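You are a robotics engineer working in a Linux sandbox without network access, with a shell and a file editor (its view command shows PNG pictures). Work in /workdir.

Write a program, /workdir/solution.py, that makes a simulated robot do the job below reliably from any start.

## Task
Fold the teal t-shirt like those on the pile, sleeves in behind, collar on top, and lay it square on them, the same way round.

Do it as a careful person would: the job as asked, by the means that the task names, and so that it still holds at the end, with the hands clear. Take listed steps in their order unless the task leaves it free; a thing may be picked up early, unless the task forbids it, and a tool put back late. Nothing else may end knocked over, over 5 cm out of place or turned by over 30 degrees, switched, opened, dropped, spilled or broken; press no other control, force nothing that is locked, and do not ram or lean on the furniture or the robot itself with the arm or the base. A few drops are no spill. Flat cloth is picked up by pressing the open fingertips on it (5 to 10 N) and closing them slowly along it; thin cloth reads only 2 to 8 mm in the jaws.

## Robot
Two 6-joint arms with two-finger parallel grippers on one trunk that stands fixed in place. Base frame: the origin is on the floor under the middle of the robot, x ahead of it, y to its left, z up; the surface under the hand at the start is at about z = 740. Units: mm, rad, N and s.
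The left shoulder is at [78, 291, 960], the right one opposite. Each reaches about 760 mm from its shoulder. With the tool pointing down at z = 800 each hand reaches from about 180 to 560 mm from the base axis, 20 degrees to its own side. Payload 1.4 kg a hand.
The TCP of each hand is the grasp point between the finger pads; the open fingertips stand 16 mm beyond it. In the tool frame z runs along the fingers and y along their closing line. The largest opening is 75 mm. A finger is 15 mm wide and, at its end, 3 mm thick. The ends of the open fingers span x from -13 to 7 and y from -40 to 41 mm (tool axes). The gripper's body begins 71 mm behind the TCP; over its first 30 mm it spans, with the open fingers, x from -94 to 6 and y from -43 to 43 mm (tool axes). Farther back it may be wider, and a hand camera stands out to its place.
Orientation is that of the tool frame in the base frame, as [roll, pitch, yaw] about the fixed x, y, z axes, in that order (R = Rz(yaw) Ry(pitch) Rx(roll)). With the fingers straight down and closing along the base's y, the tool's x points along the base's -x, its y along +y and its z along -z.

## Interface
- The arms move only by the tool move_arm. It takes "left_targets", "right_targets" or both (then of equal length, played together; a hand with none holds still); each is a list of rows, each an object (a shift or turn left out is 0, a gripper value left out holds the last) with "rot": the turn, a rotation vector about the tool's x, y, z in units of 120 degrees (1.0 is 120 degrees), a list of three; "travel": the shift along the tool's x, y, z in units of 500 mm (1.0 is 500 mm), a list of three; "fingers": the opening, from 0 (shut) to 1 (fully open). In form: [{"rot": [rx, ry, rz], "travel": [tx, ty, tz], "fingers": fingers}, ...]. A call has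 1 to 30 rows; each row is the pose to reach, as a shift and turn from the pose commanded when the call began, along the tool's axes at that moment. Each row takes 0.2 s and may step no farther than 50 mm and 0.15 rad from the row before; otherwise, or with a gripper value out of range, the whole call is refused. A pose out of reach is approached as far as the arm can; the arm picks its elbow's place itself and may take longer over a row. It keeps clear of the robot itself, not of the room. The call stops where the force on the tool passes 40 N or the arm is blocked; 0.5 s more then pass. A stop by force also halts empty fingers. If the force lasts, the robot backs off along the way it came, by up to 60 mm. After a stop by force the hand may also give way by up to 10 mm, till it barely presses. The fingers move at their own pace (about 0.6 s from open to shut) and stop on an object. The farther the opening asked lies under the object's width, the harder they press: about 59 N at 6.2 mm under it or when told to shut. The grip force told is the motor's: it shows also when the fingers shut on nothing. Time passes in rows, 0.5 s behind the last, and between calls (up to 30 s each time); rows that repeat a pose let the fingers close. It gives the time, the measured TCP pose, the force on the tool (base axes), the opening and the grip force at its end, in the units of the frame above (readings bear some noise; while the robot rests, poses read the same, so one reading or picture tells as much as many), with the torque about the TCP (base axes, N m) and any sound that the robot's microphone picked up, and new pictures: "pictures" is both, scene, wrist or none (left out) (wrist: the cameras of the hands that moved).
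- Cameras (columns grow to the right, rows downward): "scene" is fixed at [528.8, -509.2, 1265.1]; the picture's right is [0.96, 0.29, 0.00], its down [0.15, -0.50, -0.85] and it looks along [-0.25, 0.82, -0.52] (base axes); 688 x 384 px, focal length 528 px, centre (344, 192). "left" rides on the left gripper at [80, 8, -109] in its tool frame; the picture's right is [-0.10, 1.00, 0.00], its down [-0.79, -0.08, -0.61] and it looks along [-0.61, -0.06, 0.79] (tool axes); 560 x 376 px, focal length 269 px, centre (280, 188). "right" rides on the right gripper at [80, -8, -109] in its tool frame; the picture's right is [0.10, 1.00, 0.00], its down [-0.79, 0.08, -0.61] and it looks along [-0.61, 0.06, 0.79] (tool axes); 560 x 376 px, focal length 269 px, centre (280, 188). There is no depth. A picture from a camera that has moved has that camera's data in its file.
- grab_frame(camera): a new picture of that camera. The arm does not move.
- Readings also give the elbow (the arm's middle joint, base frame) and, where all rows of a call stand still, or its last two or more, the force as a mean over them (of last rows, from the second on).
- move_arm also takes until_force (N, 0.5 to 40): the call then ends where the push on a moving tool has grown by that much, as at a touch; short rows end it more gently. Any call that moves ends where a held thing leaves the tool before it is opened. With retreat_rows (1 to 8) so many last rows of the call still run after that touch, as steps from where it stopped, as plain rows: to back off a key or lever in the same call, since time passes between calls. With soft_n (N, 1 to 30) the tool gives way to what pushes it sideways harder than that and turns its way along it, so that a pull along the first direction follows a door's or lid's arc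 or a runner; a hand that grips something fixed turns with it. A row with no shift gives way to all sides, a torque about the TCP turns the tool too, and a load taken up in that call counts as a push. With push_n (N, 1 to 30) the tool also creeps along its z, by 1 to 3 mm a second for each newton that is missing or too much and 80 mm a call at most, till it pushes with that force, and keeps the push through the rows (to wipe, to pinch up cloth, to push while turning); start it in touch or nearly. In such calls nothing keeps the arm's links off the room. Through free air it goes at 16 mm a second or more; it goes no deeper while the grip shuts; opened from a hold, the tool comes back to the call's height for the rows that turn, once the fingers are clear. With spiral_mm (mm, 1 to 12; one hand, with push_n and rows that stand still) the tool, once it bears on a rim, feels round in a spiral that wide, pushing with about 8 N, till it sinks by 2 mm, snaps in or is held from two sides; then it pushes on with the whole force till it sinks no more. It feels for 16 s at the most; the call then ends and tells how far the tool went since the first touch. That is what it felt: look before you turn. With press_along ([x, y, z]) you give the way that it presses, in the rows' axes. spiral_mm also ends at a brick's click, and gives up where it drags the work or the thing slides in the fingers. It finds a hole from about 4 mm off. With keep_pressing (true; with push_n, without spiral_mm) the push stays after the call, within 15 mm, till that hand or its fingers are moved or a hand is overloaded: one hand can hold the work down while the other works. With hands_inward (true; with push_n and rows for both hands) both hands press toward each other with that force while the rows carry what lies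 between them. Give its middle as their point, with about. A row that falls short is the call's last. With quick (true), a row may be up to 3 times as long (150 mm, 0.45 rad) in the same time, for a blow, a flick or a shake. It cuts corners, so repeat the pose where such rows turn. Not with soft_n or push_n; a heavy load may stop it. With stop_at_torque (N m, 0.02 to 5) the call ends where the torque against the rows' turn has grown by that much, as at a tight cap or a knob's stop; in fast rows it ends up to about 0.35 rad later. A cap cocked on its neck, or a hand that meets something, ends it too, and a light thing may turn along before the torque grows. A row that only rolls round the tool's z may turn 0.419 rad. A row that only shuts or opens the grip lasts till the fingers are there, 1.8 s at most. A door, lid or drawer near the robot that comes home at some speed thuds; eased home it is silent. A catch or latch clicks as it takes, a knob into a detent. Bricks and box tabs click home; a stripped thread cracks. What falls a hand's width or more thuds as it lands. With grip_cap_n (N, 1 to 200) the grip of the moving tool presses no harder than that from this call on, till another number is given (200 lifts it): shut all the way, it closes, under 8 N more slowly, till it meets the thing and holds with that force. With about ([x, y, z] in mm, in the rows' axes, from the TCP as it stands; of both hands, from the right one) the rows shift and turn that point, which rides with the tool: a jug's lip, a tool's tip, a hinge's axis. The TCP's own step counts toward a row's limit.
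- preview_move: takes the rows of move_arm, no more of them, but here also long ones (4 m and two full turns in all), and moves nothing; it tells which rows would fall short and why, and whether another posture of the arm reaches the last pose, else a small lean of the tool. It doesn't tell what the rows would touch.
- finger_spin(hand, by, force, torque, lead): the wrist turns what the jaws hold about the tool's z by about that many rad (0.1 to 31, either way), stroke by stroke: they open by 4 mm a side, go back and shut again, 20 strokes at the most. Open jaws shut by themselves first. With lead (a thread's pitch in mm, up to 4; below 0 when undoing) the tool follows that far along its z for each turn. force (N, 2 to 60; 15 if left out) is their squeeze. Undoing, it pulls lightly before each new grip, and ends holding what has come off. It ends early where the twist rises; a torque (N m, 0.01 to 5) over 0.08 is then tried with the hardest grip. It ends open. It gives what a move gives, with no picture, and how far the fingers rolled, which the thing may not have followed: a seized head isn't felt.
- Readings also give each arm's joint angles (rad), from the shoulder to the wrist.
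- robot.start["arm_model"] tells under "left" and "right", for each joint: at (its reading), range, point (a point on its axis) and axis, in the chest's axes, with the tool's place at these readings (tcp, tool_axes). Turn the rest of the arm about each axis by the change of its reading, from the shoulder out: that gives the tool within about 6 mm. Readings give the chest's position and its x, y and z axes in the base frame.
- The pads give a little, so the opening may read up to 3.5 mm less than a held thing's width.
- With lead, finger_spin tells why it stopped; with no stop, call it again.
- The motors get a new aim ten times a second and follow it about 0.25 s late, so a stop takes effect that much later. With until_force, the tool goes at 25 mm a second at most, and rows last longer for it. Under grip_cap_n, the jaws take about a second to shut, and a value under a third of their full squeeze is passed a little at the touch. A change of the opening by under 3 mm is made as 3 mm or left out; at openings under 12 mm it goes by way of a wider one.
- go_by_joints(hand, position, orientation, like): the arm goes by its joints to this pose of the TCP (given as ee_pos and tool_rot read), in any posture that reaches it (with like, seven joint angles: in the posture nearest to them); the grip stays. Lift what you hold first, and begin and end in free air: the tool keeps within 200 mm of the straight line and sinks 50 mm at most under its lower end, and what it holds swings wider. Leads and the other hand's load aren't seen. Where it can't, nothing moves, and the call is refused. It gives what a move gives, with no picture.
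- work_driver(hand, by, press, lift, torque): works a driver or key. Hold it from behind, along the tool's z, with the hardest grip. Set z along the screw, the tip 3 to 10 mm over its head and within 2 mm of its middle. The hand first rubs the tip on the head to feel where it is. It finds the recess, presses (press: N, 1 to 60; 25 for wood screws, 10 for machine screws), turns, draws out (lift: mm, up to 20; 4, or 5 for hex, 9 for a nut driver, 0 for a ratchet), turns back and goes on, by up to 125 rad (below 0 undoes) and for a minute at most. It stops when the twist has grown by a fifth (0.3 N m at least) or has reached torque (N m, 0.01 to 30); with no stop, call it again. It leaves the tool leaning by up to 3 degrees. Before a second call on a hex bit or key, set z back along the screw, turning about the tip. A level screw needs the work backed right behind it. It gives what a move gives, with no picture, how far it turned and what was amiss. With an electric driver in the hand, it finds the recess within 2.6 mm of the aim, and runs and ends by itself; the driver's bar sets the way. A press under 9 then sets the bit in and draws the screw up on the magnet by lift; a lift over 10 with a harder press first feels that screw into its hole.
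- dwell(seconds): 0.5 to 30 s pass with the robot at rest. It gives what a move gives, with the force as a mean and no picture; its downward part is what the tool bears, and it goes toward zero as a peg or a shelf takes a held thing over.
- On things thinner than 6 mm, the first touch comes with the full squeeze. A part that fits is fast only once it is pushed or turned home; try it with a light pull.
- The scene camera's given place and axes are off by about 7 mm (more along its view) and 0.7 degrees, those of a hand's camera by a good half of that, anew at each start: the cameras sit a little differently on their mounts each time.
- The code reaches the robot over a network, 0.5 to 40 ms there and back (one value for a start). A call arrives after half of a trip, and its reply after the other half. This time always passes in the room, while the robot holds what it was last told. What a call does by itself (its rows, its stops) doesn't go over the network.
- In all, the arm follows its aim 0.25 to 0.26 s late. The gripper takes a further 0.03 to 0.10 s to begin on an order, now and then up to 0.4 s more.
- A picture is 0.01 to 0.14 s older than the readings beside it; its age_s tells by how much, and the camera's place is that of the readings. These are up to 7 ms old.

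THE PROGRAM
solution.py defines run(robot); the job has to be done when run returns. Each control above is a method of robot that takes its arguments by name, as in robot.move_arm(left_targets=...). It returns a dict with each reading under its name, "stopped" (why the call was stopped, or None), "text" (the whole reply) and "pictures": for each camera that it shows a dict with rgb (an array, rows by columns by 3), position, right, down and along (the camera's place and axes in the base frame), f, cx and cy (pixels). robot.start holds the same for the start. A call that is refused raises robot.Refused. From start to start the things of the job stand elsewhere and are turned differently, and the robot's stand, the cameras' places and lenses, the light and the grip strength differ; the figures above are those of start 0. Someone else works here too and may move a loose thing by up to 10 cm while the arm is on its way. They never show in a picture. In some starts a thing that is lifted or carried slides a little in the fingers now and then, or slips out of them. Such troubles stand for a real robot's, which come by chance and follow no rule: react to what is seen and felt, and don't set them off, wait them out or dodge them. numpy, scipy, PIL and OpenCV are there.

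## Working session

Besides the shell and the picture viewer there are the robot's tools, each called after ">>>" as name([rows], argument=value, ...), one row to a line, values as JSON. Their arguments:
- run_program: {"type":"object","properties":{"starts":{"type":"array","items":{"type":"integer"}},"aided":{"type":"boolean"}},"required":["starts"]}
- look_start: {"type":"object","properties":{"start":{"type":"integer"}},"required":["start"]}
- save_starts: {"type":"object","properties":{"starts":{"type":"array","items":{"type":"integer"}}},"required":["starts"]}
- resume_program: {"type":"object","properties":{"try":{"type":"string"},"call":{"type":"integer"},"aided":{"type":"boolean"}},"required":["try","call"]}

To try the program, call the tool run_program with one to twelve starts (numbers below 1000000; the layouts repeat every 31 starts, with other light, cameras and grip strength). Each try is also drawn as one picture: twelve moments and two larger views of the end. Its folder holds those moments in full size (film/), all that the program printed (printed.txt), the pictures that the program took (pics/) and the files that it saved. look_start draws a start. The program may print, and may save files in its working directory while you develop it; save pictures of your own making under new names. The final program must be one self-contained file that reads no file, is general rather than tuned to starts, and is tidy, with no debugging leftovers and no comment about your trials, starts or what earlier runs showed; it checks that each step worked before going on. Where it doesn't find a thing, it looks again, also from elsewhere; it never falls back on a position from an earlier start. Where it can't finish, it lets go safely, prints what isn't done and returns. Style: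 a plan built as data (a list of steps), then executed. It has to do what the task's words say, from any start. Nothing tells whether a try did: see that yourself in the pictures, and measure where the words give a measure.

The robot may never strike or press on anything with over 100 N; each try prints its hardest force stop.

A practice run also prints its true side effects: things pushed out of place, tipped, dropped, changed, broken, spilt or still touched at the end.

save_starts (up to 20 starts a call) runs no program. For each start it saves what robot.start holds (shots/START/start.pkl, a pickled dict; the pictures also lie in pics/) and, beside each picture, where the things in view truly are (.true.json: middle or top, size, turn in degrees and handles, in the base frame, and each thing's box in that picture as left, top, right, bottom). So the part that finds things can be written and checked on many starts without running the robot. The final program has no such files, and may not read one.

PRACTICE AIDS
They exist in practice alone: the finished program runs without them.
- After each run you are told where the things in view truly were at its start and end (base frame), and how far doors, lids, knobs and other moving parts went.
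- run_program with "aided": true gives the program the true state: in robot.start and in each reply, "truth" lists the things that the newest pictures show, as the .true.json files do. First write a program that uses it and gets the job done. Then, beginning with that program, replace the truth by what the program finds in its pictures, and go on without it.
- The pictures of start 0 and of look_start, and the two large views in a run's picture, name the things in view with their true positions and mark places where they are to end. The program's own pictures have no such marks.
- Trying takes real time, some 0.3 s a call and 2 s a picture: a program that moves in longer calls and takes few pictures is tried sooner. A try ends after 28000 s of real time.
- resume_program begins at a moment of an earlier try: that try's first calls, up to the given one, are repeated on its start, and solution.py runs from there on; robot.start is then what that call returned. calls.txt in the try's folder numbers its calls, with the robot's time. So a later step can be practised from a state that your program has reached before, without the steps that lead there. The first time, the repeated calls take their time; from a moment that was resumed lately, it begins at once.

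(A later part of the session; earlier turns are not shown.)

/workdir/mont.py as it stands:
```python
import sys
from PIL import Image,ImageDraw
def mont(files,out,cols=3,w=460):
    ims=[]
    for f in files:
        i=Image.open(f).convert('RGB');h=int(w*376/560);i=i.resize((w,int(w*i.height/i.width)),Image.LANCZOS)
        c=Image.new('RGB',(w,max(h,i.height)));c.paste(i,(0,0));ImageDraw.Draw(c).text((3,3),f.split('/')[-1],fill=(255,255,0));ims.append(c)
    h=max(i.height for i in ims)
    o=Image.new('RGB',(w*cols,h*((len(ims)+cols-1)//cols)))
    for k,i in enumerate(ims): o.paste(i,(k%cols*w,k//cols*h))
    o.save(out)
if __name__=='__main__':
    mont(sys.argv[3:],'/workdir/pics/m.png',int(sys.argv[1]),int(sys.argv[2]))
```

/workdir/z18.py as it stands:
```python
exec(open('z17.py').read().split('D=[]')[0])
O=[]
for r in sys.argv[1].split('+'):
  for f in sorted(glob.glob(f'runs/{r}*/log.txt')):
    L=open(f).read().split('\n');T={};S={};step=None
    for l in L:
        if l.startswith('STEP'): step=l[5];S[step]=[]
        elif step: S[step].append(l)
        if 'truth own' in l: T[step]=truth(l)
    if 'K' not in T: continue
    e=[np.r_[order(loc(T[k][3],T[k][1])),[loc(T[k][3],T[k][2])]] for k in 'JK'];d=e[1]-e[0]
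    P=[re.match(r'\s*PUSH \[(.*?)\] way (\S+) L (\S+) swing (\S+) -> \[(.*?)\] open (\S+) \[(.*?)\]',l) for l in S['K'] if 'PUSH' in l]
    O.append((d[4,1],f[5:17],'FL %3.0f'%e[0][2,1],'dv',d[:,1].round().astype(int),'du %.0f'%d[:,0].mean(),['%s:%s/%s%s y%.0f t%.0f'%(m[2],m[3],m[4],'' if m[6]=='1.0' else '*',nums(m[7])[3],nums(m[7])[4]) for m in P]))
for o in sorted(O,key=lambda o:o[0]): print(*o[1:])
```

>>> run_program(starts=[131,162,133,164,152,183,143,174,132,163,137,149], aided=true)

```text
start 131: the program ran to its end; ended at 336 s after 130 calls; force stops 1, the hardest at 40 N; side effects: none; picture: runs/067_start131/film.png
truly, at the start (base frame, mm): teal t-shirt middle [474.0, -114.0, 742.0], its own corners (two of the hem, then the upper outer ends) [[230.0, 34.0, 742.0], [256.0, -298.0, 742.0], [608.0, -356.0, 743.0], [569.0, 147.0, 743.0]], the middle of its top edge [676.0, -98.0, 742.0], 100% lying open; folded teal t-shirt middle [388.0, -578.0, 771.0], turned -63.0 degrees; folded teal t-shirt middle [394.0, -574.0, 750.0], turned -66.0 degrees
truly, at the end (base frame, mm): teal t-shirt middle [398.0, -577.0, 795.0], its own corners (two of the hem, then the upper outer ends) [[480.0, -515.0, 786.0], [490.0, -555.0, 790.0], [410.0, -501.0, 796.0], [485.0, -611.0, 798.0]], the middle of its top edge [498.0, -534.0, 783.0], 25% lying open; folded teal t-shirt middle [402.0, -573.0, 771.0], turned -66.0 degrees; folded teal t-shirt middle [412.0, -575.0, 750.0], turned -67.0 degrees

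start 162: the program ran to its end; ended at 289 s after 120 calls; force stops 1, the hardest at 40 N; side effects: none; picture: runs/067_start162/film.png
truly, at the start (base frame, mm): teal t-shirt middle [474.0, -114.0, 742.0], its own corners (two of the hem, then the upper outer ends) [[230.0, 34.0, 742.0], [256.0, -298.0, 742.0], [608.0, -356.0, 743.0], [569.0, 147.0, 743.0]], the middle of its top edge [676.0, -98.0, 742.0], 100% lying open; folded teal t-shirt middle [388.0, -578.0, 771.0], turned -63.0 degrees; folded teal t-shirt middle [394.0, -574.0, 750.0], turned -66.0 degrees
truly, at the end (base frame, mm): teal t-shirt middle [394.0, -575.0, 794.0], its own corners (two of the hem, then the upper outer ends) [[456.0, -503.0, 789.0], [482.0, -552.0, 789.0], [396.0, -498.0, 798.0], [472.0, -568.0, 793.0]], the middle of its top edge [492.0, -515.0, 783.0], 27% lying open; folded teal t-shirt middle [400.0, -566.0, 771.0], turned -61.0 degrees; folded teal t-shirt middle [409.0, -570.0, 750.0], turned -62.0 degrees

start 133: the program ran to its end; ended at 296 s after 123 calls; force stops 0; side effects: none; picture: runs/067_start133/film.png
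truly, at the start (base frame, mm): teal t-shirt middle [451.0, -116.0, 742.0], its own corners (two of the hem, then the upper outer ends) [[220.0, 52.0, 742.0], [219.0, -281.0, 742.0], [564.0, -369.0, 743.0], [567.0, 136.0, 743.0]], the middle of its top edge [654.0, -117.0, 742.0], 100% lying open
truly, at the end (base frame, mm): teal t-shirt middle [508.0, -502.0, 793.0], its own corners (two of the hem, then the upper outer ends) [[563.0, -416.0, 789.0], [588.0, -459.0, 791.0], [511.0, -421.0, 798.0], [582.0, -508.0, 791.0]], the middle of its top edge [595.0, -427.0, 784.0], 28% lying open; folded teal t-shirt middle [512.0, -494.0, 771.0], turned -48.0 degrees; folded teal t-shirt middle [520.0, -493.0, 750.0], turned -50.0 degrees

start 164: the program ran to its end; ended at 294 s after 119 calls; force stops 0; side effects: none; picture: runs/067_start164/film.png
truly, at the start (base frame, mm): teal t-shirt middle [451.0, -116.0, 742.0], its own corners (two of the hem, then the upper outer ends) [[220.0, 52.0, 742.0], [219.0, -281.0, 742.0], [564.0, -369.0, 743.0], [567.0, 136.0, 743.0]], the middle of its top edge [654.0, -117.0, 742.0], 100% lying open; folded teal t-shirt middle [498.0, -509.0, 771.0], turned -56.0 degrees; folded teal t-shirt middle [503.0, -504.0, 750.0], turned -59.0 degrees
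truly, at the end (base frame, mm): teal t-shirt middle [507.0, -495.0, 793.0], its own corners (two of the hem, then the upper outer ends) [[557.0, -427.0, 790.0], [591.0, -465.0, 790.0], [517.0, -409.0, 796.0], [587.0, -493.0, 793.0]], the middle of its top edge [601.0, -426.0, 783.0], 28% lying open; folded teal t-shirt middle [511.0, -490.0, 771.0], turned -50.0 degrees; folded teal t-shirt middle [518.0, -490.0, 750.0], turned -52.0 degrees

start 152: the program ran to its end; ended at 316 s after 132 calls; force stops 0; side effects: none; picture: runs/067_start152/film.png
truly, at the start (base frame, mm): teal t-shirt middle [491.0, -72.0, 742.0], its own corners (two of the hem, then the upper outer ends) [[227.0, 35.0, 742.0], [305.0, -288.0, 742.0], [661.0, -291.0, 743.0], [544.0, 200.0, 743.0]], the middle of its top edge [688.0, -25.0, 742.0], 100% lying open
truly, at the end (base frame, mm): teal t-shirt middle [456.0, -609.0, 793.0], its own corners (two of the hem, then the upper outer ends) [[533.0, -540.0, 790.0], [556.0, -614.0, 791.0], [478.0, -537.0, 796.0], [526.0, -628.0, 792.0]], the middle of its top edge [564.0, -574.0, 783.0], 29% lying open; folded teal t-shirt middle [462.0, -597.0, 771.0], turned -67.0 degrees; folded teal t-shirt middle [473.0, -599.0, 750.0], turned -68.0 degrees

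start 183: the program ran to its end; ended at 332 s after 138 calls; force stops 0; side effects: none; picture: runs/067_start183/film.png
truly, at the start (base frame, mm): teal t-shirt middle [491.0, -72.0, 742.0], its own corners (two of the hem, then the upper outer ends) [[227.0, 35.0, 742.0], [305.0, -288.0, 742.0], [661.0, -291.0, 743.0], [544.0, 200.0, 743.0]], the middle of its top edge [688.0, -25.0, 742.0], 100% lying open
truly, at the end (base frame, mm): teal t-shirt middle [464.0, -633.0, 794.0], its own corners (two of the hem, then the upper outer ends) [[543.0, -591.0, 791.0], [540.0, -614.0, 791.0], [495.0, -551.0, 793.0], [538.0, -660.0, 792.0]], the middle of its top edge [572.0, -592.0, 783.0], 27% lying open; folded teal t-shirt middle [470.0, -622.0, 771.0], turned -70.0 degrees; folded teal t-shirt middle [482.0, -623.0, 750.0], turned -70.0 degrees

start 143: the program ran to its end; ended at 296 s after 122 calls; force stops 0; side effects: none; picture: runs/067_start143/film.png
truly, at the start (base frame, mm): teal t-shirt middle [521.0, -55.0, 742.0], its own corners (two of the hem, then the upper outer ends) [[300.0, 125.0, 742.0], [280.0, -207.0, 742.0], [620.0, -314.0, 743.0], [651.0, 189.0, 743.0]], the middle of its top edge [724.0, -68.0, 742.0], 100% lying open; folded teal t-shirt middle [480.0, -586.0, 771.0], turned -102.0 degrees
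truly, at the end (base frame, mm): teal t-shirt middle [460.0, -590.0, 793.0], its own corners (two of the hem, then the upper outer ends) [[563.0, -573.0, 787.0], [527.0, -631.0, 790.0], [538.0, -541.0, 798.0], [506.0, -658.0, 792.0]], the middle of its top edge [575.0, -617.0, 783.0], 28% lying open; folded teal t-shirt middle [474.0, -583.0, 771.0], turned -99.0 degrees; folded teal t-shirt middle [484.0, -594.0, 750.0], turned -100.0 degrees

start 174: the program ran to its end; ended at 308 s after 127 calls; force stops 0; side effects: none; picture: runs/067_start174/film.png
truly, at the start (base frame, mm): teal t-shirt middle [521.0, -55.0, 742.0], its own corners (two of the hem, then the upper outer ends) [[300.0, 125.0, 742.0], [280.0, -207.0, 742.0], [620.0, -314.0, 743.0], [651.0, 189.0, 743.0]], the middle of its top edge [724.0, -68.0, 742.0], 100% lying open; folded teal t-shirt middle [480.0, -586.0, 771.0], turned -102.0 degrees; folded teal t-shirt middle [490.0, -588.0, 750.0], turned -104.0 degrees
truly, at the end (base frame, mm): teal t-shirt middle [473.0, -589.0, 794.0], its own corners (two of the hem, then the upper outer ends) [[566.0, -583.0, 790.0], [548.0, -608.0, 791.0], [541.0, -552.0, 795.0], [508.0, -631.0, 791.0]], the middle of its top edge [583.0, -618.0, 783.0], 27% lying open; folded teal t-shirt middle [482.0, -587.0, 771.0], turned -99.0 degrees; folded teal t-shirt middle [493.0, -596.0, 750.0], turned -101.0 degrees

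start 132: the program ran to its end; ended at 271 s after 110 calls; force stops 0; side effects: none; picture: runs/067_start132/film.png
truly, at the start (base frame, mm): teal t-shirt middle [431.0, 91.0, 742.0], its own corners (two of the hem, then the upper outer ends) [[177.0, 220.0, 742.0], [228.0, -109.0, 742.0], [583.0, -141.0, 743.0], [505.0, 358.0, 743.0]], the middle of its top edge [631.0, 122.0, 742.0], 100% lying open; folded teal t-shirt middle [394.0, -436.0, 771.0], turned -62.0 degrees; folded teal t-shirt middle [400.0, -432.0, 750.0], turned -64.0 degrees
truly, at the end (base frame, mm): teal t-shirt middle [384.0, -420.0, 793.0], its own corners (two of the hem, then the upper outer ends) [[467.0, -357.0, 789.0], [488.0, -428.0, 790.0], [407.0, -348.0, 791.0], [449.0, -457.0, 794.0]], the middle of its top edge [489.0, -378.0, 784.0], 28% lying open; folded teal t-shirt middle [391.0, -415.0, 771.0], turned -72.0 degrees; folded teal t-shirt middle [400.0, -413.0, 750.0], turned -72.0 degrees; workshop tees sign middle [730.0, -500.0, 776.0], turned -106.0 degrees

start 163: the program ran to its end; ended at 268 s after 110 calls; force stops 0; side effects: none; picture: runs/067_start163/film.png
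truly, at the start (base frame, mm): teal t-shirt middle [431.0, 91.0, 742.0], its own corners (two of the hem, then the upper outer ends) [[177.0, 220.0, 742.0], [228.0, -109.0, 742.0], [583.0, -141.0, 743.0], [505.0, 358.0, 743.0]], the middle of its top edge [631.0, 122.0, 742.0], 100% lying open; folded teal t-shirt middle [394.0, -436.0, 771.0], turned -62.0 degrees; folded teal t-shirt middle [400.0, -432.0, 750.0], turned -64.0 degrees
truly, at the end (base frame, mm): teal t-shirt middle [382.0, -419.0, 793.0], its own corners (two of the hem, then the upper outer ends) [[442.0, -359.0, 790.0], [486.0, -441.0, 786.0], [402.0, -352.0, 791.0], [435.0, -427.0, 790.0]], the middle of its top edge [495.0, -376.0, 783.0], 30% lying open; folded teal t-shirt middle [394.0, -414.0, 771.0], turned -72.0 degrees; folded teal t-shirt middle [403.0, -411.0, 750.0], turned -73.0 degrees; workshop tees sign middle [730.0, -500.0, 776.0], turned -106.0 degrees

start 137: the program ran to its end; ended at 331 s after 137 calls; force stops 0; side effects: none; picture: runs/067_start137/film.png
truly, at the start (base frame, mm): teal t-shirt middle [501.0, 47.0, 742.0], its own corners (two of the hem, then the upper outer ends) [[227.0, 125.0, 742.0], [339.0, -188.0, 742.0], [694.0, -151.0, 743.0], [523.0, 323.0, 743.0]], the middle of its top edge [692.0, 116.0, 742.0], 100% lying open; folded teal t-shirt middle [325.0, -325.0, 771.0], turned -80.0 degrees; folded teal t-shirt middle [336.0, -313.0, 750.0], turned -83.0 degrees
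truly, at the end (base frame, mm): teal t-shirt middle [335.0, -335.0, 793.0], its own corners (two of the hem, then the upper outer ends) [[416.0, -260.0, 786.0], [432.0, -358.0, 787.0], [372.0, -268.0, 792.0], [405.0, -378.0, 795.0]], the middle of its top edge [445.0, -301.0, 783.0], 29% lying open; folded teal t-shirt middle [340.0, -335.0, 771.0], turned -75.0 degrees; folded teal t-shirt middle [350.0, -329.0, 750.0], turned -76.0 degrees

start 149: the program ran to its end; ended at 298 s after 128 calls; force stops 0; side effects: none; picture: runs/067_start149/film.png
truly, at the start (base frame, mm): teal t-shirt middle [445.0, 73.0, 742.0], its own corners (two of the hem, then the upper outer ends) [[210.0, 234.0, 742.0], [218.0, -98.0, 742.0], [565.0, -176.0, 743.0], [554.0, 328.0, 743.0]], the middle of its top edge [648.0, 78.0, 742.0], 100% lying open
truly, at the end (base frame, mm): teal t-shirt middle [401.0, -467.0, 794.0], its own corners (two of the hem, then the upper outer ends) [[470.0, -418.0, 789.0], [502.0, -479.0, 786.0], [433.0, -405.0, 791.0], [462.0, -510.0, 794.0]], the middle of its top edge [519.0, -438.0, 783.0], 28% lying open; folded teal t-shirt middle [415.0, -462.0, 771.0], turned -75.0 degrees; folded teal t-shirt middle [424.0, -457.0, 750.0], turned -75.0 degrees
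```

```bash
cd /workdir; python3 gw.py '067*' K; python3 z18.py 067 | cut -c1-190; python3 z17.py 067 1 | tail -14; grep -h -B4 -A4 NOTE runs/067*/log.txt | cut -c1-220; grep -h landing_t runs/067*/log.txt | tr '\n' ' '
```

```text
067_start131 ext -107, -76  107, -79   90,  92 -109,  63 neck  104,  -3 top 818 fit    6,  -3 -0.4 | low    8,  -6  -1 | pile 402,-573,24 home 388,-578,27
067_start132 ext -111, -85  100, -86   97,  91 -108,  76 neck  105,   5 top 815 fit    4,  -8  1.0 | low    9,  -1   0 | pile 391,-415,18 home 394,-436,28
067_start133 ext -113, -78   94,-102   94,  90 -108,  82 neck  107,  -6 top 814 fit    8,  -5 -2.9 | low    7,  -5  -2 | pile 512,-494,42 home 498,-509,34
067_start137 ext -111, -79  102, -92  104,  92 -112,  72 neck  110,   6 top 816 fit    3,   0  0.9 | low   11,   3  -1 | pile 340,-335,15 home 325,-325,10
067_start143 ext -121, -78   93,-107   99,  80 -106,  80 neck  105, -18 top 814 fit   -4,  -9 -4.1 | low   12,  -9  -1 | pile 474,-583,-9 home 480,-586,-12
067_start149 ext -108, -85  102, -83  100,  86 -109,  82 neck  107,  -4 top 814 fit   -3,  -2 -0.2 | low   10,   3   0 | pile 415,-462,15 home 419,-483,23
067_start152 ext -119, -85   92,-108   92,  89 -106,  77 neck  103, -19 top 815 fit    4,  -8 -2.3 | low    9,  -6  -1 | pile 462,-597,23 home 454,-630,22
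067_start162 ext -106, -88  113, -79   88,  95 -111,  63 neck  105,   0 top 815 fit    8, -11  2.7 | low    6,  -8  -1 | pile 400,-566,29 home 388,-578,27
067_start163 ext -100, -95  108, -75  100,  96 -120,  76 neck  108,   5 top 814 fit    6,  -7  1.9 | low    9,   0  -1 | pile 394,-414,18 home 394,-436,28
067_start164 ext -114, -72  103, -97   95,  96 -106,  81 neck  110,  -9 top 816 fit    9,  -3 -2.4 | low    5,  -4  -2 | pile 511,-490,40 home 498,-509,34
067_start174 ext -110, -81  100, -96  101,  76 -111,  69 neck  105, -15 top 814 fit   10,  -7 -2.9 | low   12,  -7  -2 | pile 482,-587,-9 home 480,-586,-12
067_start183 ext -107, -89  107, -94   89,  93 -107,  67 neck  106,  -7 top 815 fit    5, -11 -0.7 | low   11,  -5   0 | pile 470,-622,20 home 454,-630,22
067_start143 FL  93 dv [ -3 -12 -13  -4 -12] du -1 ['-90:180/11 y100 t-8', '-90:329/-24 y107 t-8']
067_start183 FL 103 dv [-11 -11 -10 -11 -11] du -1 ['-90:330/-10 y101 t-8', '-90:60/0 y90 t-8', '-90:90/11* y58 t-22', '-90:65/5* y73 t-22']
067_start174 FL  86 dv [ -4 -10 -10  -4 -10] du -1 ['-90:180/11 y101 t-8', '-90:342/-30 y112 t-8']
067_start152 FL  99 dv [ -5 -11 -10  -6  -9] du -1 ['-90:180/-5 y99 t-8', '-90:239/10 y92 t-8', '-90:89/8* y69 t-22']
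067_start131 FL 101 dv [ -9 -10  -9  -9  -9] du -0 ['-90:210/-25 y99 t-8', '-90:219/30 y72 t-8', '-90:98/16* y70 t-22', '-90:35/-1* y85 t-22']
067_start162 FL 103 dv [-8 -5 -8 -7 -6] du 1 ['-90:210/-25 y98 t-4', '-90:221/29 y72 t-8', '-90:90/14* y71 t-22']
067_start133 FL  96 dv [-6 -6 -6 -6 -6] du -2 ['-90:180/0 y99 t-8', '-90:173/16 y96 t-8', '-90:95/13* y79 t-22']
067_start164 FL  97 dv [-4 -6 -1 -5 -6] du -2 ['-90:180/0 y101 t-8', '-90:148/13 y99 t-8', '-90:93/12* y79 t-22']
067_start132 FL  94 dv [-4 -2 -3 -4 -2] du 0 ['-90:150/-22 y97 t-4', '-90:194/37 y73 t-8']
067_start163 FL  99 dv [-2 -2 -3 -1 -2] du 0 ['-90:180/-22 y100 t-8', '-90:142/35 y76 t-8']
067_start149 FL  85 dv [-1  1  1  0  1] du 0 ['-90:180/-16 y101 t-8', '-90:192/24 y82 t-8']
067_start137 FL  90 dv [ 1  2  2 -1  1] du -1 ['-90:240/-14 y99 t-8', '180:79/9 y-7 t0', '-90:90/11 y85 t-8', '90:106/9 y-86 t-8']
neck | 7.7 ('e_fr', 'e_end', 'dg') [-1.33 -0.3  -2.51  1.31] | 7.7 ('e_neck', 'e_fr', 'dg') [ 0.57 -2.41 -2.33  3.19]
['far', 'near', 'neck', 'farK', 'neckK', 't_far', 't_near', 't_neck', 't_edge', 'e_v', 'e_ang', 'e_neck', 'e_fr', 'e_end', 'dg', 'h_du', 'h_v', 'p_ang', 'p_v', 'gap']
067_start137    -2    -3     5    -0     6     3    -1     4     4    -4    -1     1     0    -5     2     0    -6     0     3   165
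067_start143    -1     5    -5   -13   -18   -12    -5   -12    -5   -11    -2     1     1    -7     1     2    -2    -1     1   164
067_start133    -0     8     0    -6    -6   -21   -11   -22   -10   -13    -3     0     2   -10     1    -3    -2    -1     0   159
067_start174     0    -2    -5   -10   -15   -29   -15   -36   -13   -15    -3   -10    -2    11     1    -2    -3    -2    -1   172
067_start149     1    -1    -5     1    -4    -4    -1   -10    -3    -4    -1     0     1     0    -1     5    -1    -0     1   170
067_start152     1     1    -9    -9   -19    -7    -4   -12    -8     2    -0     3     2    -6     0    -2    -2    -1    -2   176
067_start164     3     9    -3    -0    -9   -17    -3   -23    -8    -9    -2   -13    -3    11     2    -5    -2    -1     4   171
067_start132     5    -1     7     2     5     1     4     3    -5    -2    -2     2     1    -3     0    -1    -2     0    -1   163
067_start183    10    -0     4    -1    -7    -0    -4    -5    -3    -6    -1    -4     1    -8     1    -2    -2    -1    -1   169
067_start163    13    -8     7    10     5    13     6     7     6    -3    -1    10     3     1    -1     9    -4     1     2   167
067_start162    15    -5     6     8     0   -10    -4   -17   -15    -9    -2    -9    -1    -4    -1     3    -2     0     1   166
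067_start131    16     2     6     6    -3   -14     2   -19   -14    -6    -1   -13    -4     3     1    -2    -0    -0     2   166
   c110 t283   | l 379,381,981,-20,15,0 lag -1,1,1,0,0,0 F-1,-1,-1 g74.9
   c111 t287   | r 319,-369,851,69,-21,-0 lag 1,1,2,-0,1,-0 F0,-1,3 g4.0
   c112 t289   | r 319,-370,749,69,-21,-0 lag 2,1,2,-0,1,-0 F0,-1,2 g4.0
   c113 t291   | r 319,-371,741,70,-23,-0 lag 2,-1,16,1,-1,-0 F-2,4,14 g4.2
  NOTE 114 ['stopped in row 15 (right hand): the force on the tool passed its limit at 40 N (the readings are from after the stop); the commanded pose is now the measured one']
   c114 t295   | r 321,-466,744,81,-20,2 lag 0,0,0,0,0,0 F2,-1,-1 g4.0
   c115 t296   | r 309,-439,753,81,-20,2 lag 0,-1,-2,0,-0,0 F0,-2,-0 g4.0
   c116 t297   | r 306,-437,919,81,-20,3 lag -3,2,-4,-0,-0,1 F-1,-1,-2 g4.0
   c117 t302 [K6]  | r 342,-420,1040,-71,9,0 lag 1,0,-3,0,-0,-0 F-2,0,-2 g75.0
--
   c110 t263   | l 377,380,980,-20,15,0 lag -3,0,0,0,0,0 F-1,0,-1 g74.6
   c111 t267   | r 326,-377,851,70,-21,-0 lag 2,1,2,-0,1,-1 F1,0,1 g3.4
   c112 t269   | r 326,-376,749,70,-21,-0 lag 2,1,2,-0,1,-0 F0,-0,2 g3.4
   c113 t271   | r 327,-378,742,71,-23,-1 lag 3,-0,17,1,-1,-1 F-3,4,13 g3.6
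  NOTE 114 ['stopped in row 13 (right hand): the force on the tool passed its limit at 40 N (the readings are from after the stop); the commanded pose is now the measured one']
   c114 t274   | r 334,-495,745,85,-19,1 lag 0,0,0,0,0,0 F1,0,1 g3.4
   c115 t275   | r 323,-469,753,85,-19,1 lag 1,-1,-2,0,0,0 F4,-1,-4 g3.4
   c116 t276   | r 322,-468,917,85,-19,2 lag -1,0,-5,-0,-0,0 F-1,0,-2 g3.4
   c117 t282 [K6]  | r 370,-460,1034,-74,10,1 lag 1,0,-6,-0,-1,-1 F1,-0,-1 g75.0
  landing_turn -0.3   landing_turn -2.0   landing_turn -2.4   landing_turn -3.6   landing_turn -2.7   landing_turn -1.0   landing_turn -2.0   landing_turn 1.2   landing_turn -2.1   landing_turn -1.2   landing_turn -1.3   landing_turn -1.7 
```

View /workdir/pics/m.png

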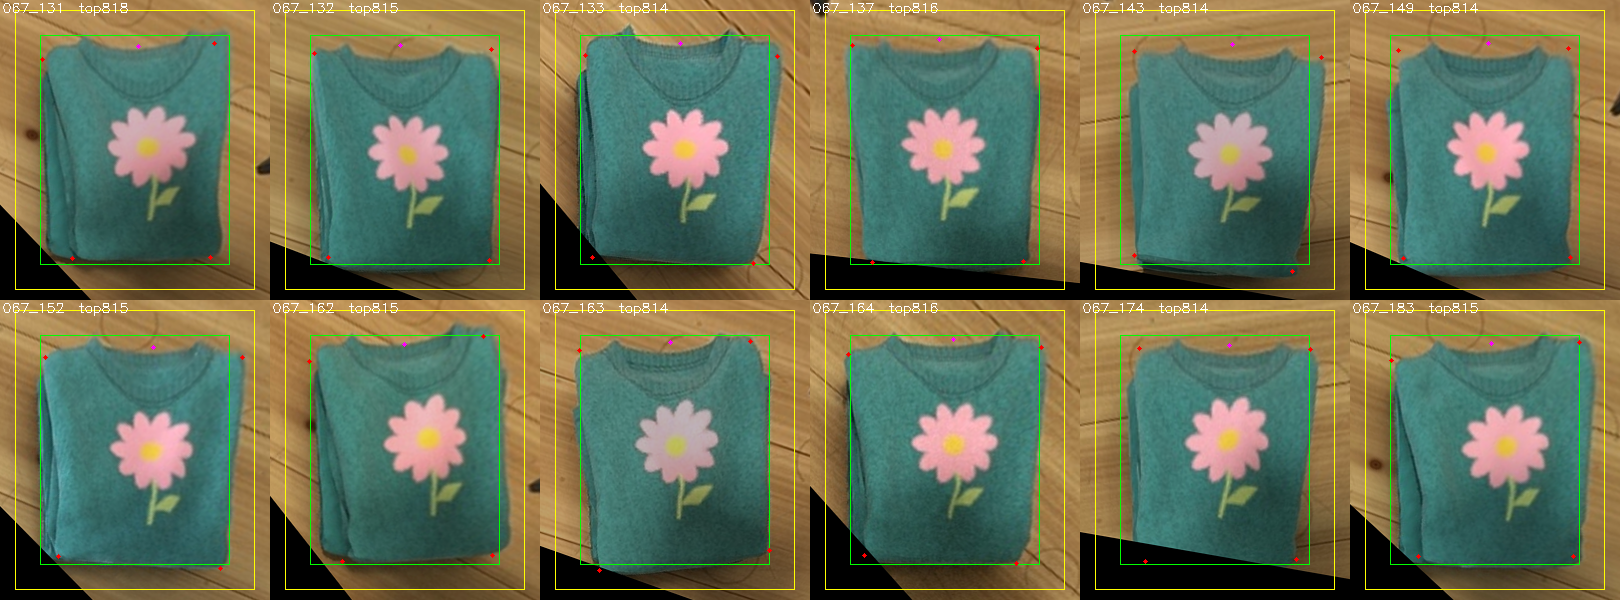

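```bash
cd /workdir && for r in 067_start143 067_start174 067_start183 067_start152 067_start133 066_start121 063_start102 063_start100; do echo $r; sed -n '/STEP K/,/END K/p' runs/$r/log.txt | awk '/PUSH/{n=0; print substr($0,1,230)} {n++} (n==5||n==6){print substr($0,1,120)}' | sed 's/| truth.*//; s/  */ /g'; done
```

```text
067_start143
 PUSH [389.6 -82.6 10. ] way -90 L 180 swing 11 -> [ 437.3 -255.8 20.8] open 1.0 [362.4 5.1 740. 100. -8. 0. ] tilts [-8, -8, -8, -8, -8, -8, -8, -8, -8, -8, -8] 
 c104 t246 | r 358,37,743,100,-7,-0 lag 1,3,17,-0,1,-0 F-3,-4,5 g74.8
 c105 t251 | r 391,-170,747,111,-7,1 lag -4,6,-4,0,1,0 F4,4,-2 g74.8
 PUSH [ 443. -260.6 17.1] way -90 L 329 swing -24 -> [ 471. -585.8 -7.2] open 1.0 [ 429.9 -169.4 740. 107.1 -8. 0. ] tilts [-8, -8, -8, -8, -8, -8, -8, -8, -8, -8, -8, -8, -8, -8, -8, -8, -8] 
 c114 t274 | r 423,-139,741,107,-8,-0 lag 1,2,15,-0,0,-0 F-3,-0,7 g74.8
 c116 t281 | r 500,-489,746,83,-7,-1 lag 3,8,5,0,1,-1 F-8,3,2 g74.8
067_start174
 PUSH [386.6 -80.1 11. ] way -90 L 180 swing 11 -> [ 437.5 -252.5 21.8] open 1.0 [357.8 7. 740. 101. -8. 0. ] tilts [-8, -8, -8, -8, -8, -8, -8, -8, -8, -8, -8] 
 c109 t258 | r 354,39,743,101,-8,-1 lag 2,3,17,-0,1,-1 F-2,-2,5 g75.0
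 c110 t263 | r 389,-166,747,112,-7,1 lag -4,7,-3,0,1,0 F4,3,-2 g75.0
 PUSH [ 443.5 -252.1 21.5] way -90 L 342 swing -30 -> [ 481.4 -587.8 -8.6] open 1.0 [ 426. -161.2 740. 111.5 -8. 0. ] tilts [-8, -8, -8, -8, -8, -8, -8, -8, -8, -8, -8, -8, -8, -8, -8, -8, -8] 
 c119 t285 | r 418,-132,741,112,-8,-0 lag 3,2,15,-0,-0,-0 F-3,-1,7 g75.0
 c121 t292 | r 515,-495,743,82,-7,-0 lag 3,6,2,0,1,-1 F4,1,-1 g75.0
067_start183
 PUSH [391. -86.8 11.4] way -90 L 330 swing -10 -> [ 428. -414.3 1.5] open 1.0 [378.7 3.5 740. 101.4 -8. 0. ] tilts [-8, -8, -8, -8, -8, -8, -8, -8, -8, -8, -8, -8, -8, -8, -8, -8, -8] 
 c100 t233 | r 375,35,739,101,-7,-1 lag 3,2,14,-0,1,-1 F-1,-3,5 g74.9
 c102 t241 | r 431,-315,743,92,-7,1 lag -1,8,-5,0,1,1 F2,2,-1 g74.9
 PUSH [ 438.8 -414.7 0.2] way -90 L 60 swing 0 -> [ 438.9 -474.7 0.2] open 1.0 [ 438.5 -323.7 740. 90.2 -8. 0. ] tilts [-8, -8, -8, -8, -8, -8] 
 c111 t263 | r 440,-294,739,90,-8,-1 lag 2,-0,13,-0,0,-1 F-3,0,7 g74.9
 c112 t266 | r 439,-376,741,91,-6,-0 lag 1,8,-1,0,2,-0 F1,2,0 g74.9
 PUSH [ 441.1 -476.3 -1.9] way -90 L 90 swing 11 -> [ 447.1 -566.2 9.5] open 0.05 [ 419.8 -384.6 740. 58.1 -22. 0. ] tilts [-22, -22, -22, -22, -22, -22, -22] 
 c121 t287 | r 423,-355,740,58,-22,-0 lag 3,0,14,-0,0,-0 F-3,-0,6 g4.2
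 c122 t290 | r 405,-473,742,70,-21,1 lag -3,7,-7,0,1,1 F2,1,-1 g3.8
 PUSH [ 453.5 -566.3 13.1] way -90 L 65 swing 5 -> [ 471. -628.7 18.2] open 0.05 [ 418.1 -481.1 740. 73.1 -22. 0. ] tilts [-22, -22, -22, -22, -22, -22] 
 c131 t314 | r 413,-453,740,73,-23,-0 lag 2,-1,14,0,-1,-0 F-3,2,7 g3.4
 c132 t316 | r 424,-540,743,78,-21,1 lag -4,7,1,-0,1,1 F-3,2,2 g3.4
067_start152
 PUSH [380.9 -89.6 8.8] way -90 L 180 swing -5 -> [ 399.9 -268.5 3.4] open 1.0 [372.7 1.2 740. 98.8 -8. 0. ] tilts [-8, -8, -8, -8, -8, -8, -8, -8, -8, -8, -8] 
 c105 t242 | r 370,34,741,99,-7,-1 lag 2,3,16,0,1,-1 F-1,-1,5 g74.5
 c106 t247 | r 398,-168,745,94,-7,0 lag -2,9,-4,0,1,0 F2,2,-1 g74.8
 PUSH [ 407.6 -271.4 1.6] way -90 L 239 swing 10 -> [ 434.2 -508.7 11.2] open 1.0 [ 397.3 -180.6 740. 91.6 -8. 0. ] tilts [-8, -8, -8, -8, -8, -8, -8, -8, -8, -8, -8, -8, -8] 
 c115 t268 | r 398,-148,741,91,-7,-0 lag 2,3,15,-0,1,-0 F-2,-2,8 g74.8
 c116 t274 | r 405,-414,745,102,-7,0 lag -4,7,1,0,1,0 F-3,3,1 g74.8
 PUSH [ 436.3 -515.9 9.2] way -90 L 89 swing 8 -> [ 456.7 -602.9 17.2] open 0.05 [ 404.7 -428.8 740. 69.2 -22. 0. ] tilts [-22, -22, -22, -22, -22, -22, -22] 
 c125 t297 | r 401,-401,741,69,-23,-1 lag 1,-2,15,0,-1,-1 F-3,2,7 g3.2
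 c126 t300 | r 408,-513,744,77,-21,1 lag -5,8,1,0,1,1 F-4,3,2 g2.9
067_start133
 PUSH [392.3 -71. 8.8] way -90 L 180 swing 0 -> [ 419.8 -248.9 8.8] open 1.0 [378.5 18.9 740. 98.8 -8. 0. ] tilts [-4, -8, -8, -8, -8, -8, -8, -8, -8, -8, -8] 
 c96 t226 | r 376,50,739,99,-3,-1 lag 2,2,13,0,1,-0 F0,-1,3 g74.9
 c97 t231 | r 406,-151,741,99,-7,-0 lag 0,8,-4,0,1,-0 F3,4,-2 g74.9
 PUSH [ 419.5 -249.1 6.4] way -90 L 173 swing 16 -> [ 462.2 -415.8 22.3] open 1.0 [ 391.7 -160.6 740. 96.4 -8. 0. ] tilts [-8, -8, -8, -8, -8, -8, -8, -8, -8, -8] 
 c106 t252 | r 393,-128,739,96,-7,-1 lag 5,3,13,0,1,-0 F1,-0,6 g74.9
 c107 t256 | r 410,-334,741,112,-7,0 lag -2,5,-1,0,1,0 F-2,2,1 g74.9
 PUSH [ 468.2 -417.2 19.1] way -90 L 95 swing 13 -> [ 508.9 -502.4 32. ] open 0.05 [ 413.6 -339.8 740. 79.1 -22. 0. ] tilts [-22, -22, -22, -22, -22, -22, -22] 
 c116 t279 | r 404,-312,739,79,-23,-0 lag 1,-1,14,0,-1,-0 F-2,-0,6 g4.1
 c117 t282 | r 435,-436,740,92,-21,1 lag -4,3,-1,-0,1,1 F-0,0,1 g4.0
066_start121
 PUSH [389.8 -83.1 6.8] way -90 L 180 swing -5 -> [ 402.7 -262.5 1.4] open 1.0 [384.7 8. 740. 96.8 -8. 0. ] 
 c104 t241 | r 383,38,740,97,-8,-0 lag 2,1,14,0,1,-0 F2,2,4 g74.8
 c105 t246 | r 406,-165,743,92,-7,0 lag 0,7,-3,0,1,0 F5,5,-2 g74.8
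 PUSH [ 407.7 -266.9 -1. ] way -90 L 246 swing 12 -> [ 430. -511.7 11.4] open 1.0 [ 399.6 -175.8 740. 89. -8. 0. ] 
 c114 t267 | r 402,-145,740,89,-7,-1 lag 2,1,14,-0,1,-1 F-1,-1,7 g74.8
 c115 t272 | r 399,-417,742,102,-7,0 lag -3,8,-1,0,1,0 F-3,3,1 g74.8
 PUSH [ 436.8 -518.3 8. ] way -90 L 92 swing 9 -> [ 456.5 -608. 16.8] open 0.05 [ 405.8 -430.8 740. 68. -14. 0. ] 
 c124 t295 | r 404,-402,739,68,-14,-0 lag 3,-1,14,-0,0,-0 F-3,1,7 g4.1
 c125 t299 | r 408,-519,743,77,-13,1 lag -4,7,1,0,1,1 F-1,2,0 g4.1
 PUSH [ 470.4 -610.6 22.1] way -90 L 15 swing -3 -> [ 475.7 -624.4 19.5] open 0.05 [ 467.6 -513.5 740. 82.1 -14. 0. ] 
 c134 t323 | r 458,-487,739,82,-14,-0 lag 2,-2,13,-0,0,-0 F-4,1,5 g3.7
 c135 t325 | r 479,-522,744,80,-13,-0 lag 2,5,4,1,1,-0 F-2,3,1 g3.7
063_start102
 PUSH [390.4 -84. 10.1] way -90 L 210 swing 0 -> [ 427.1 -290.8 10.1] open 1.0 [374.5 5.6 740. 100.1 -8. 0. ] 
 c92 t214 | r 372,37,741,100,-7,-0 lag 3,2,16,0,1,-0 F-1,-1,6 g74.8
 c93 t219 | r 410,-195,744,100,-7,0 lag -1,6,-5,0,1,0 F2,2,-1 g74.8
 PUSH [ 426.6 -294.6 6.8] way -90 L 136 swing 15 -> [ 460.4 -426.1 22. ] open 1.0 [ 394.5 -206.8 740. 96.8 -8. 0. ] 
 c102 t240 | r 394,-176,741,96,-8,-0 lag 3,1,16,-0,0,-0 F-2,-1,9 g74.8
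 c103 t244 | r 404,-344,743,112,-7,0 lag -3,6,-1,0,1,0 F-1,1,0 g74.8
 PUSH [ 468.5 -432.1 17.5] way -90 L 82 swing 15 -> [ 502.9 -506.1 32.4] open 0.05 [ 407.7 -355.9 740. 77.5 -14. 0. ] 
 c112 t266 | r 401,-328,741,77,-14,-0 lag 3,-0,16,-0,-0,-0 F-2,1,10 g3.8
 c113 t269 | r 418,-443,743,92,-13,1 lag -7,5,-0,-0,1,1 F-4,1,-1 g3.8
063_start100
 PUSH [393.6 -69.5 7.8] way -90 L 240 swing -22 -> [ 381.3 -307.7 -13.8] open 1.0 [398.4 23.1 740. 97.8 -8. 0. ] 
 c97 t229 | r 396,56,738,98,1,-0 lag 2,3,14,-0,1,-0 F1,1,4 g74.8
 c98 t234 | r 423,-214,740,77,-6,0 lag 4,11,-2,0,2,0 F2,2,-1 g74.8
 PUSH [ 386.5 -307.7 -15.2] way -90 L 185 swing 25 -> [ 377.8 -491.5 9.8] open 1.0 [ 385.3 -213.1 740. 74.8 -8. 0. ] 
 c107 t255 | r 396,-183,738,75,-7,-0 lag 3,2,13,-0,1,-0 F-2,-1,7 g74.8
 c108 t260 | r 335,-400,742,100,-6,1 lag -2,6,-3,0,2,1 F1,2,-1 g75.0
 PUSH [ 381. -494.7 8.9] way -90 L 87 swing 16 -> [ 406.2 -577.9 24.8] open 0.05 [ 332.4 -410.2 740. 68.9 -14. 0. ] 
 c117 t282 | r 330,-381,739,69,-15,-1 lag 3,-1,14,0,-1,-1 F-2,2,13 g4.4
 c118 t286 | r 334,-501,742,85,-13,1 lag -3,9,0,0,1,1 F0,1,3 g4.2
```

```bash
cd /workdir && ls runs/067_start143 | tr '\n' ' '; sed -n '/STEP K/,/END K/p' runs/067_start143/log.txt | cut -c1-260; cd runs/067_start143 && python3 ../../mont.py 3 560 J1_right.jpg J2_right.jpg J3_right.jpg K0_right.jpg K1_right.jpg K2_right.jpg K3_right.jpg K4_right.jpg K5_right.jpg; ls -la ../../pics/m.png pics/m.png 2>&1 | head
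```

```text
A0_left.jpg A0_right.jpg A0_scene.jpg A1_left.jpg A1_right.jpg A1_scene.jpg A2_left.jpg A2_right.jpg A2_scene.jpg B0_right.jpg B0_scene.jpg B1_right.jpg B1_scene.jpg B2_right.jpg B2_scene.jpg C0_left.jpg C0_right.jpg C1_left.jpg C1_right.jpg C1_scene.jpg D0_left.jpg D0_right.jpg D1_left.jpg D1_right.jpg D1_scene.jpg E0_left.jpg E0_right.jpg E1_left.jpg E1_right.jpg E1_scene.jpg F0_left.jpg F0_right.jpg F1_left.jpg F1_right.jpg F1_scene.jpg G0_right.jpg G1_left.jpg G1_right.jpg G1_scene.jpg H0_right.jpg H0_scene.jpg H1_right.jpg H1_scene.jpg H2_right.jpg H2_scene.jpg I0_right.jpg I0_scene.jpg I1_right.jpg I1_scene.jpg I2_right.jpg I2_scene.jpg I3_right.jpg I3_scene.jpg I4_right.jpg I4_scene.jpg I5_right.jpg I5_scene.jpg J0_left.jpg J0_right.jpg J1_right.jpg J1_scene.jpg J2_right.jpg J2_scene.jpg J3_right.jpg J3_scene.jpg K0_right.jpg K0_scene.jpg K1_right.jpg K1_scene.jpg K2_right.jpg K2_scene.jpg K3_right.jpg K3_scene.jpg K4_right.jpg K4_scene.jpg K5_right.jpg K5_scene.jpg S0_left.jpg S0_right.jpg S0_scene.jpg calls.txt film film.png fit_A1.pkl fit_A2.pkl fit_B0.pkl fit_B2.pkl fit_C0.pkl fit_C1.pkl fit_D0.pkl fit_D1.pkl fit_E1.pkl fit_F1.pkl fit_G1.pkl fit_H0.pkl fit_H2.pkl fit_I0.pkl fit_I2.pkl fit_I3.pkl fit_I5.pkl fit_J3.pkl fit_K2.pkl fit_K5.pkl log.txt pics printed.txt solution.py stateA.pkl stateB.pkl stateC.pkl stateD.pkl stateE.pkl stateF.pkl stateG.pkl stateH.pkl stateI.pkl stateJ.pkl stateK.pkl stateL.pkl stateM.pkl STEP K put the pile back in its place
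  PUSH [389.6 -82.6  10. ] way -90 L 180 swing 11 -> [ 437.3 -255.8   20.8] open 1.0 [362.4   5.1 740.  100.   -8.    0. ] tilts [-8, -8, -8, -8, -8, -8, -8, -8, -8, -8, -8] | truth 388,-84,11 402,-81,9
   c101 t240   | l 379,382,980,-20,15,0 lag -1,2,1,0,0,0 F-2,-1,-1 g75.0
   c102 t242   | r 355,33,853,100,-8,0 lag -2,-1,4,-0,0,0 F-7,-9,-2 g74.8
   c103 t245   | r 358,37,755,100,-7,-0 lag 0,3,7,-0,1,-0 F1,1,1 g74.8
   c104 t246   | r 358,37,743,100,-7,-0 lag 1,3,17,-0,1,-0 F-3,-4,5 g74.8
   c105 t251   | r 391,-170,747,111,-7,1 lag -4,6,-4,0,1,0 F4,4,-2 g74.8
   c106 t252   | r 379,-143,757,111,-7,1 lag -1,-1,-2,0,0,0 F-2,-2,-0 g74.8
   c107 t254   | r 377,-144,921,111,-8,2 lag -2,-1,-5,-0,0,1 F-4,-3,-2 g74.8
   c108 t258 [K0]  | r 331,-202,1032,-28,12,2 lag 1,2,-2,0,-0,-0 F0,1,-0 g74.8
   c109 t261 [K1]  | r 373,-359,1024,61,11,-5 lag -0,1,0,0,-0,-0 F-1,1,-2 g74.8
   c110 t264 [K2]  | r 324,-292,1040,16,12,-0 lag 4,0,0,0,0,0 F2,-0,2 g74.8
  locate 6 [ 134.  -371.1   19.3  214.2   86.8   94.6  202.8   72.   102.8] m0.87 box [ 442.2 -261.2   16.6  237.8  178.1]
  PUSH [ 443.  -260.6   17.1] way -90 L 329 swing -24 -> [ 471.  -585.8   -7.2] open 1.0 [ 429.9 -169.4  740.   107.1   -8.     0. ] tilts [-8, -8, -8, -8, -8, -8, -8, -8, -8, -8, -8, -8, -8, -8, -8, -8, -8] | truth 439,-259,19 452,-256,18
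   c111 t265   | l 380,382,981,-20,15,0 lag -0,2,1,0,0,0 F-0,-0,-1 g75.0
   c112 t270   | r 422,-139,855,107,-8,-0 lag 1,2,5,-0,0,-1 F4,1,1 g74.8
   c113 t272   | r 423,-139,753,107,-8,-0 lag 1,2,5,-0,0,-1 F2,1,2 g74.8
   c114 t274   | r 423,-139,741,107,-8,-0 lag 1,2,15,-0,0,-0 F-3,-0,7 g74.8
   c116 t281   | r 500,-489,746,83,-7,-1 lag 3,8,5,0,1,-1 F-8,3,2 g74.8
   c117 t282   | r 502,-459,750,83,-7,0 lag -1,0,-7,0,0,1 F5,-2,-2 g74.8
   c118 t284   | r 499,-459,908,83,-7,1 lag -2,0,-10,-0,1,1 F7,-0,1 g74.8
   c119 t289 [K3]  | r 422,-470,1026,-69,17,4 lag 2,1,-3,1,-0,-0 F6,-3,4 g74.8
   c120 t293 [K4]  | r 349,-610,1019,19,15,-8 lag 0,1,3,-0,-0,-0 F-5,7,-5 g74.8
   c121 t295 [K5]  | r 360,-533,1033,-25,15,-0 lag 2,-1,-3,0,-1,0 F0,-1,-0 g74.8
  locate 6 [ 142.7 -530.4  -11.2  221.7   89.6  100.9  211.7   75.3  102. ] m0.89 box [ 468.4 -591.6  -13.1  229.5  183.9]
  truth own [[563, -573, 787], [527, -631, 790], [538, -541, 798], [506, -658, 792]] ext [[342, -641], [549, -703], [584, -519], [382, -487]] neck 575,-617,783 top 814.0 | piles 474,-583,-9 484,-594,-10
  END K call 121 real 1424
ls: cannot access 'pics/m.png': No such file or directory
-rw-r--r-- 1 agent agent 2166531 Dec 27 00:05 ../../pics/m.png
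```

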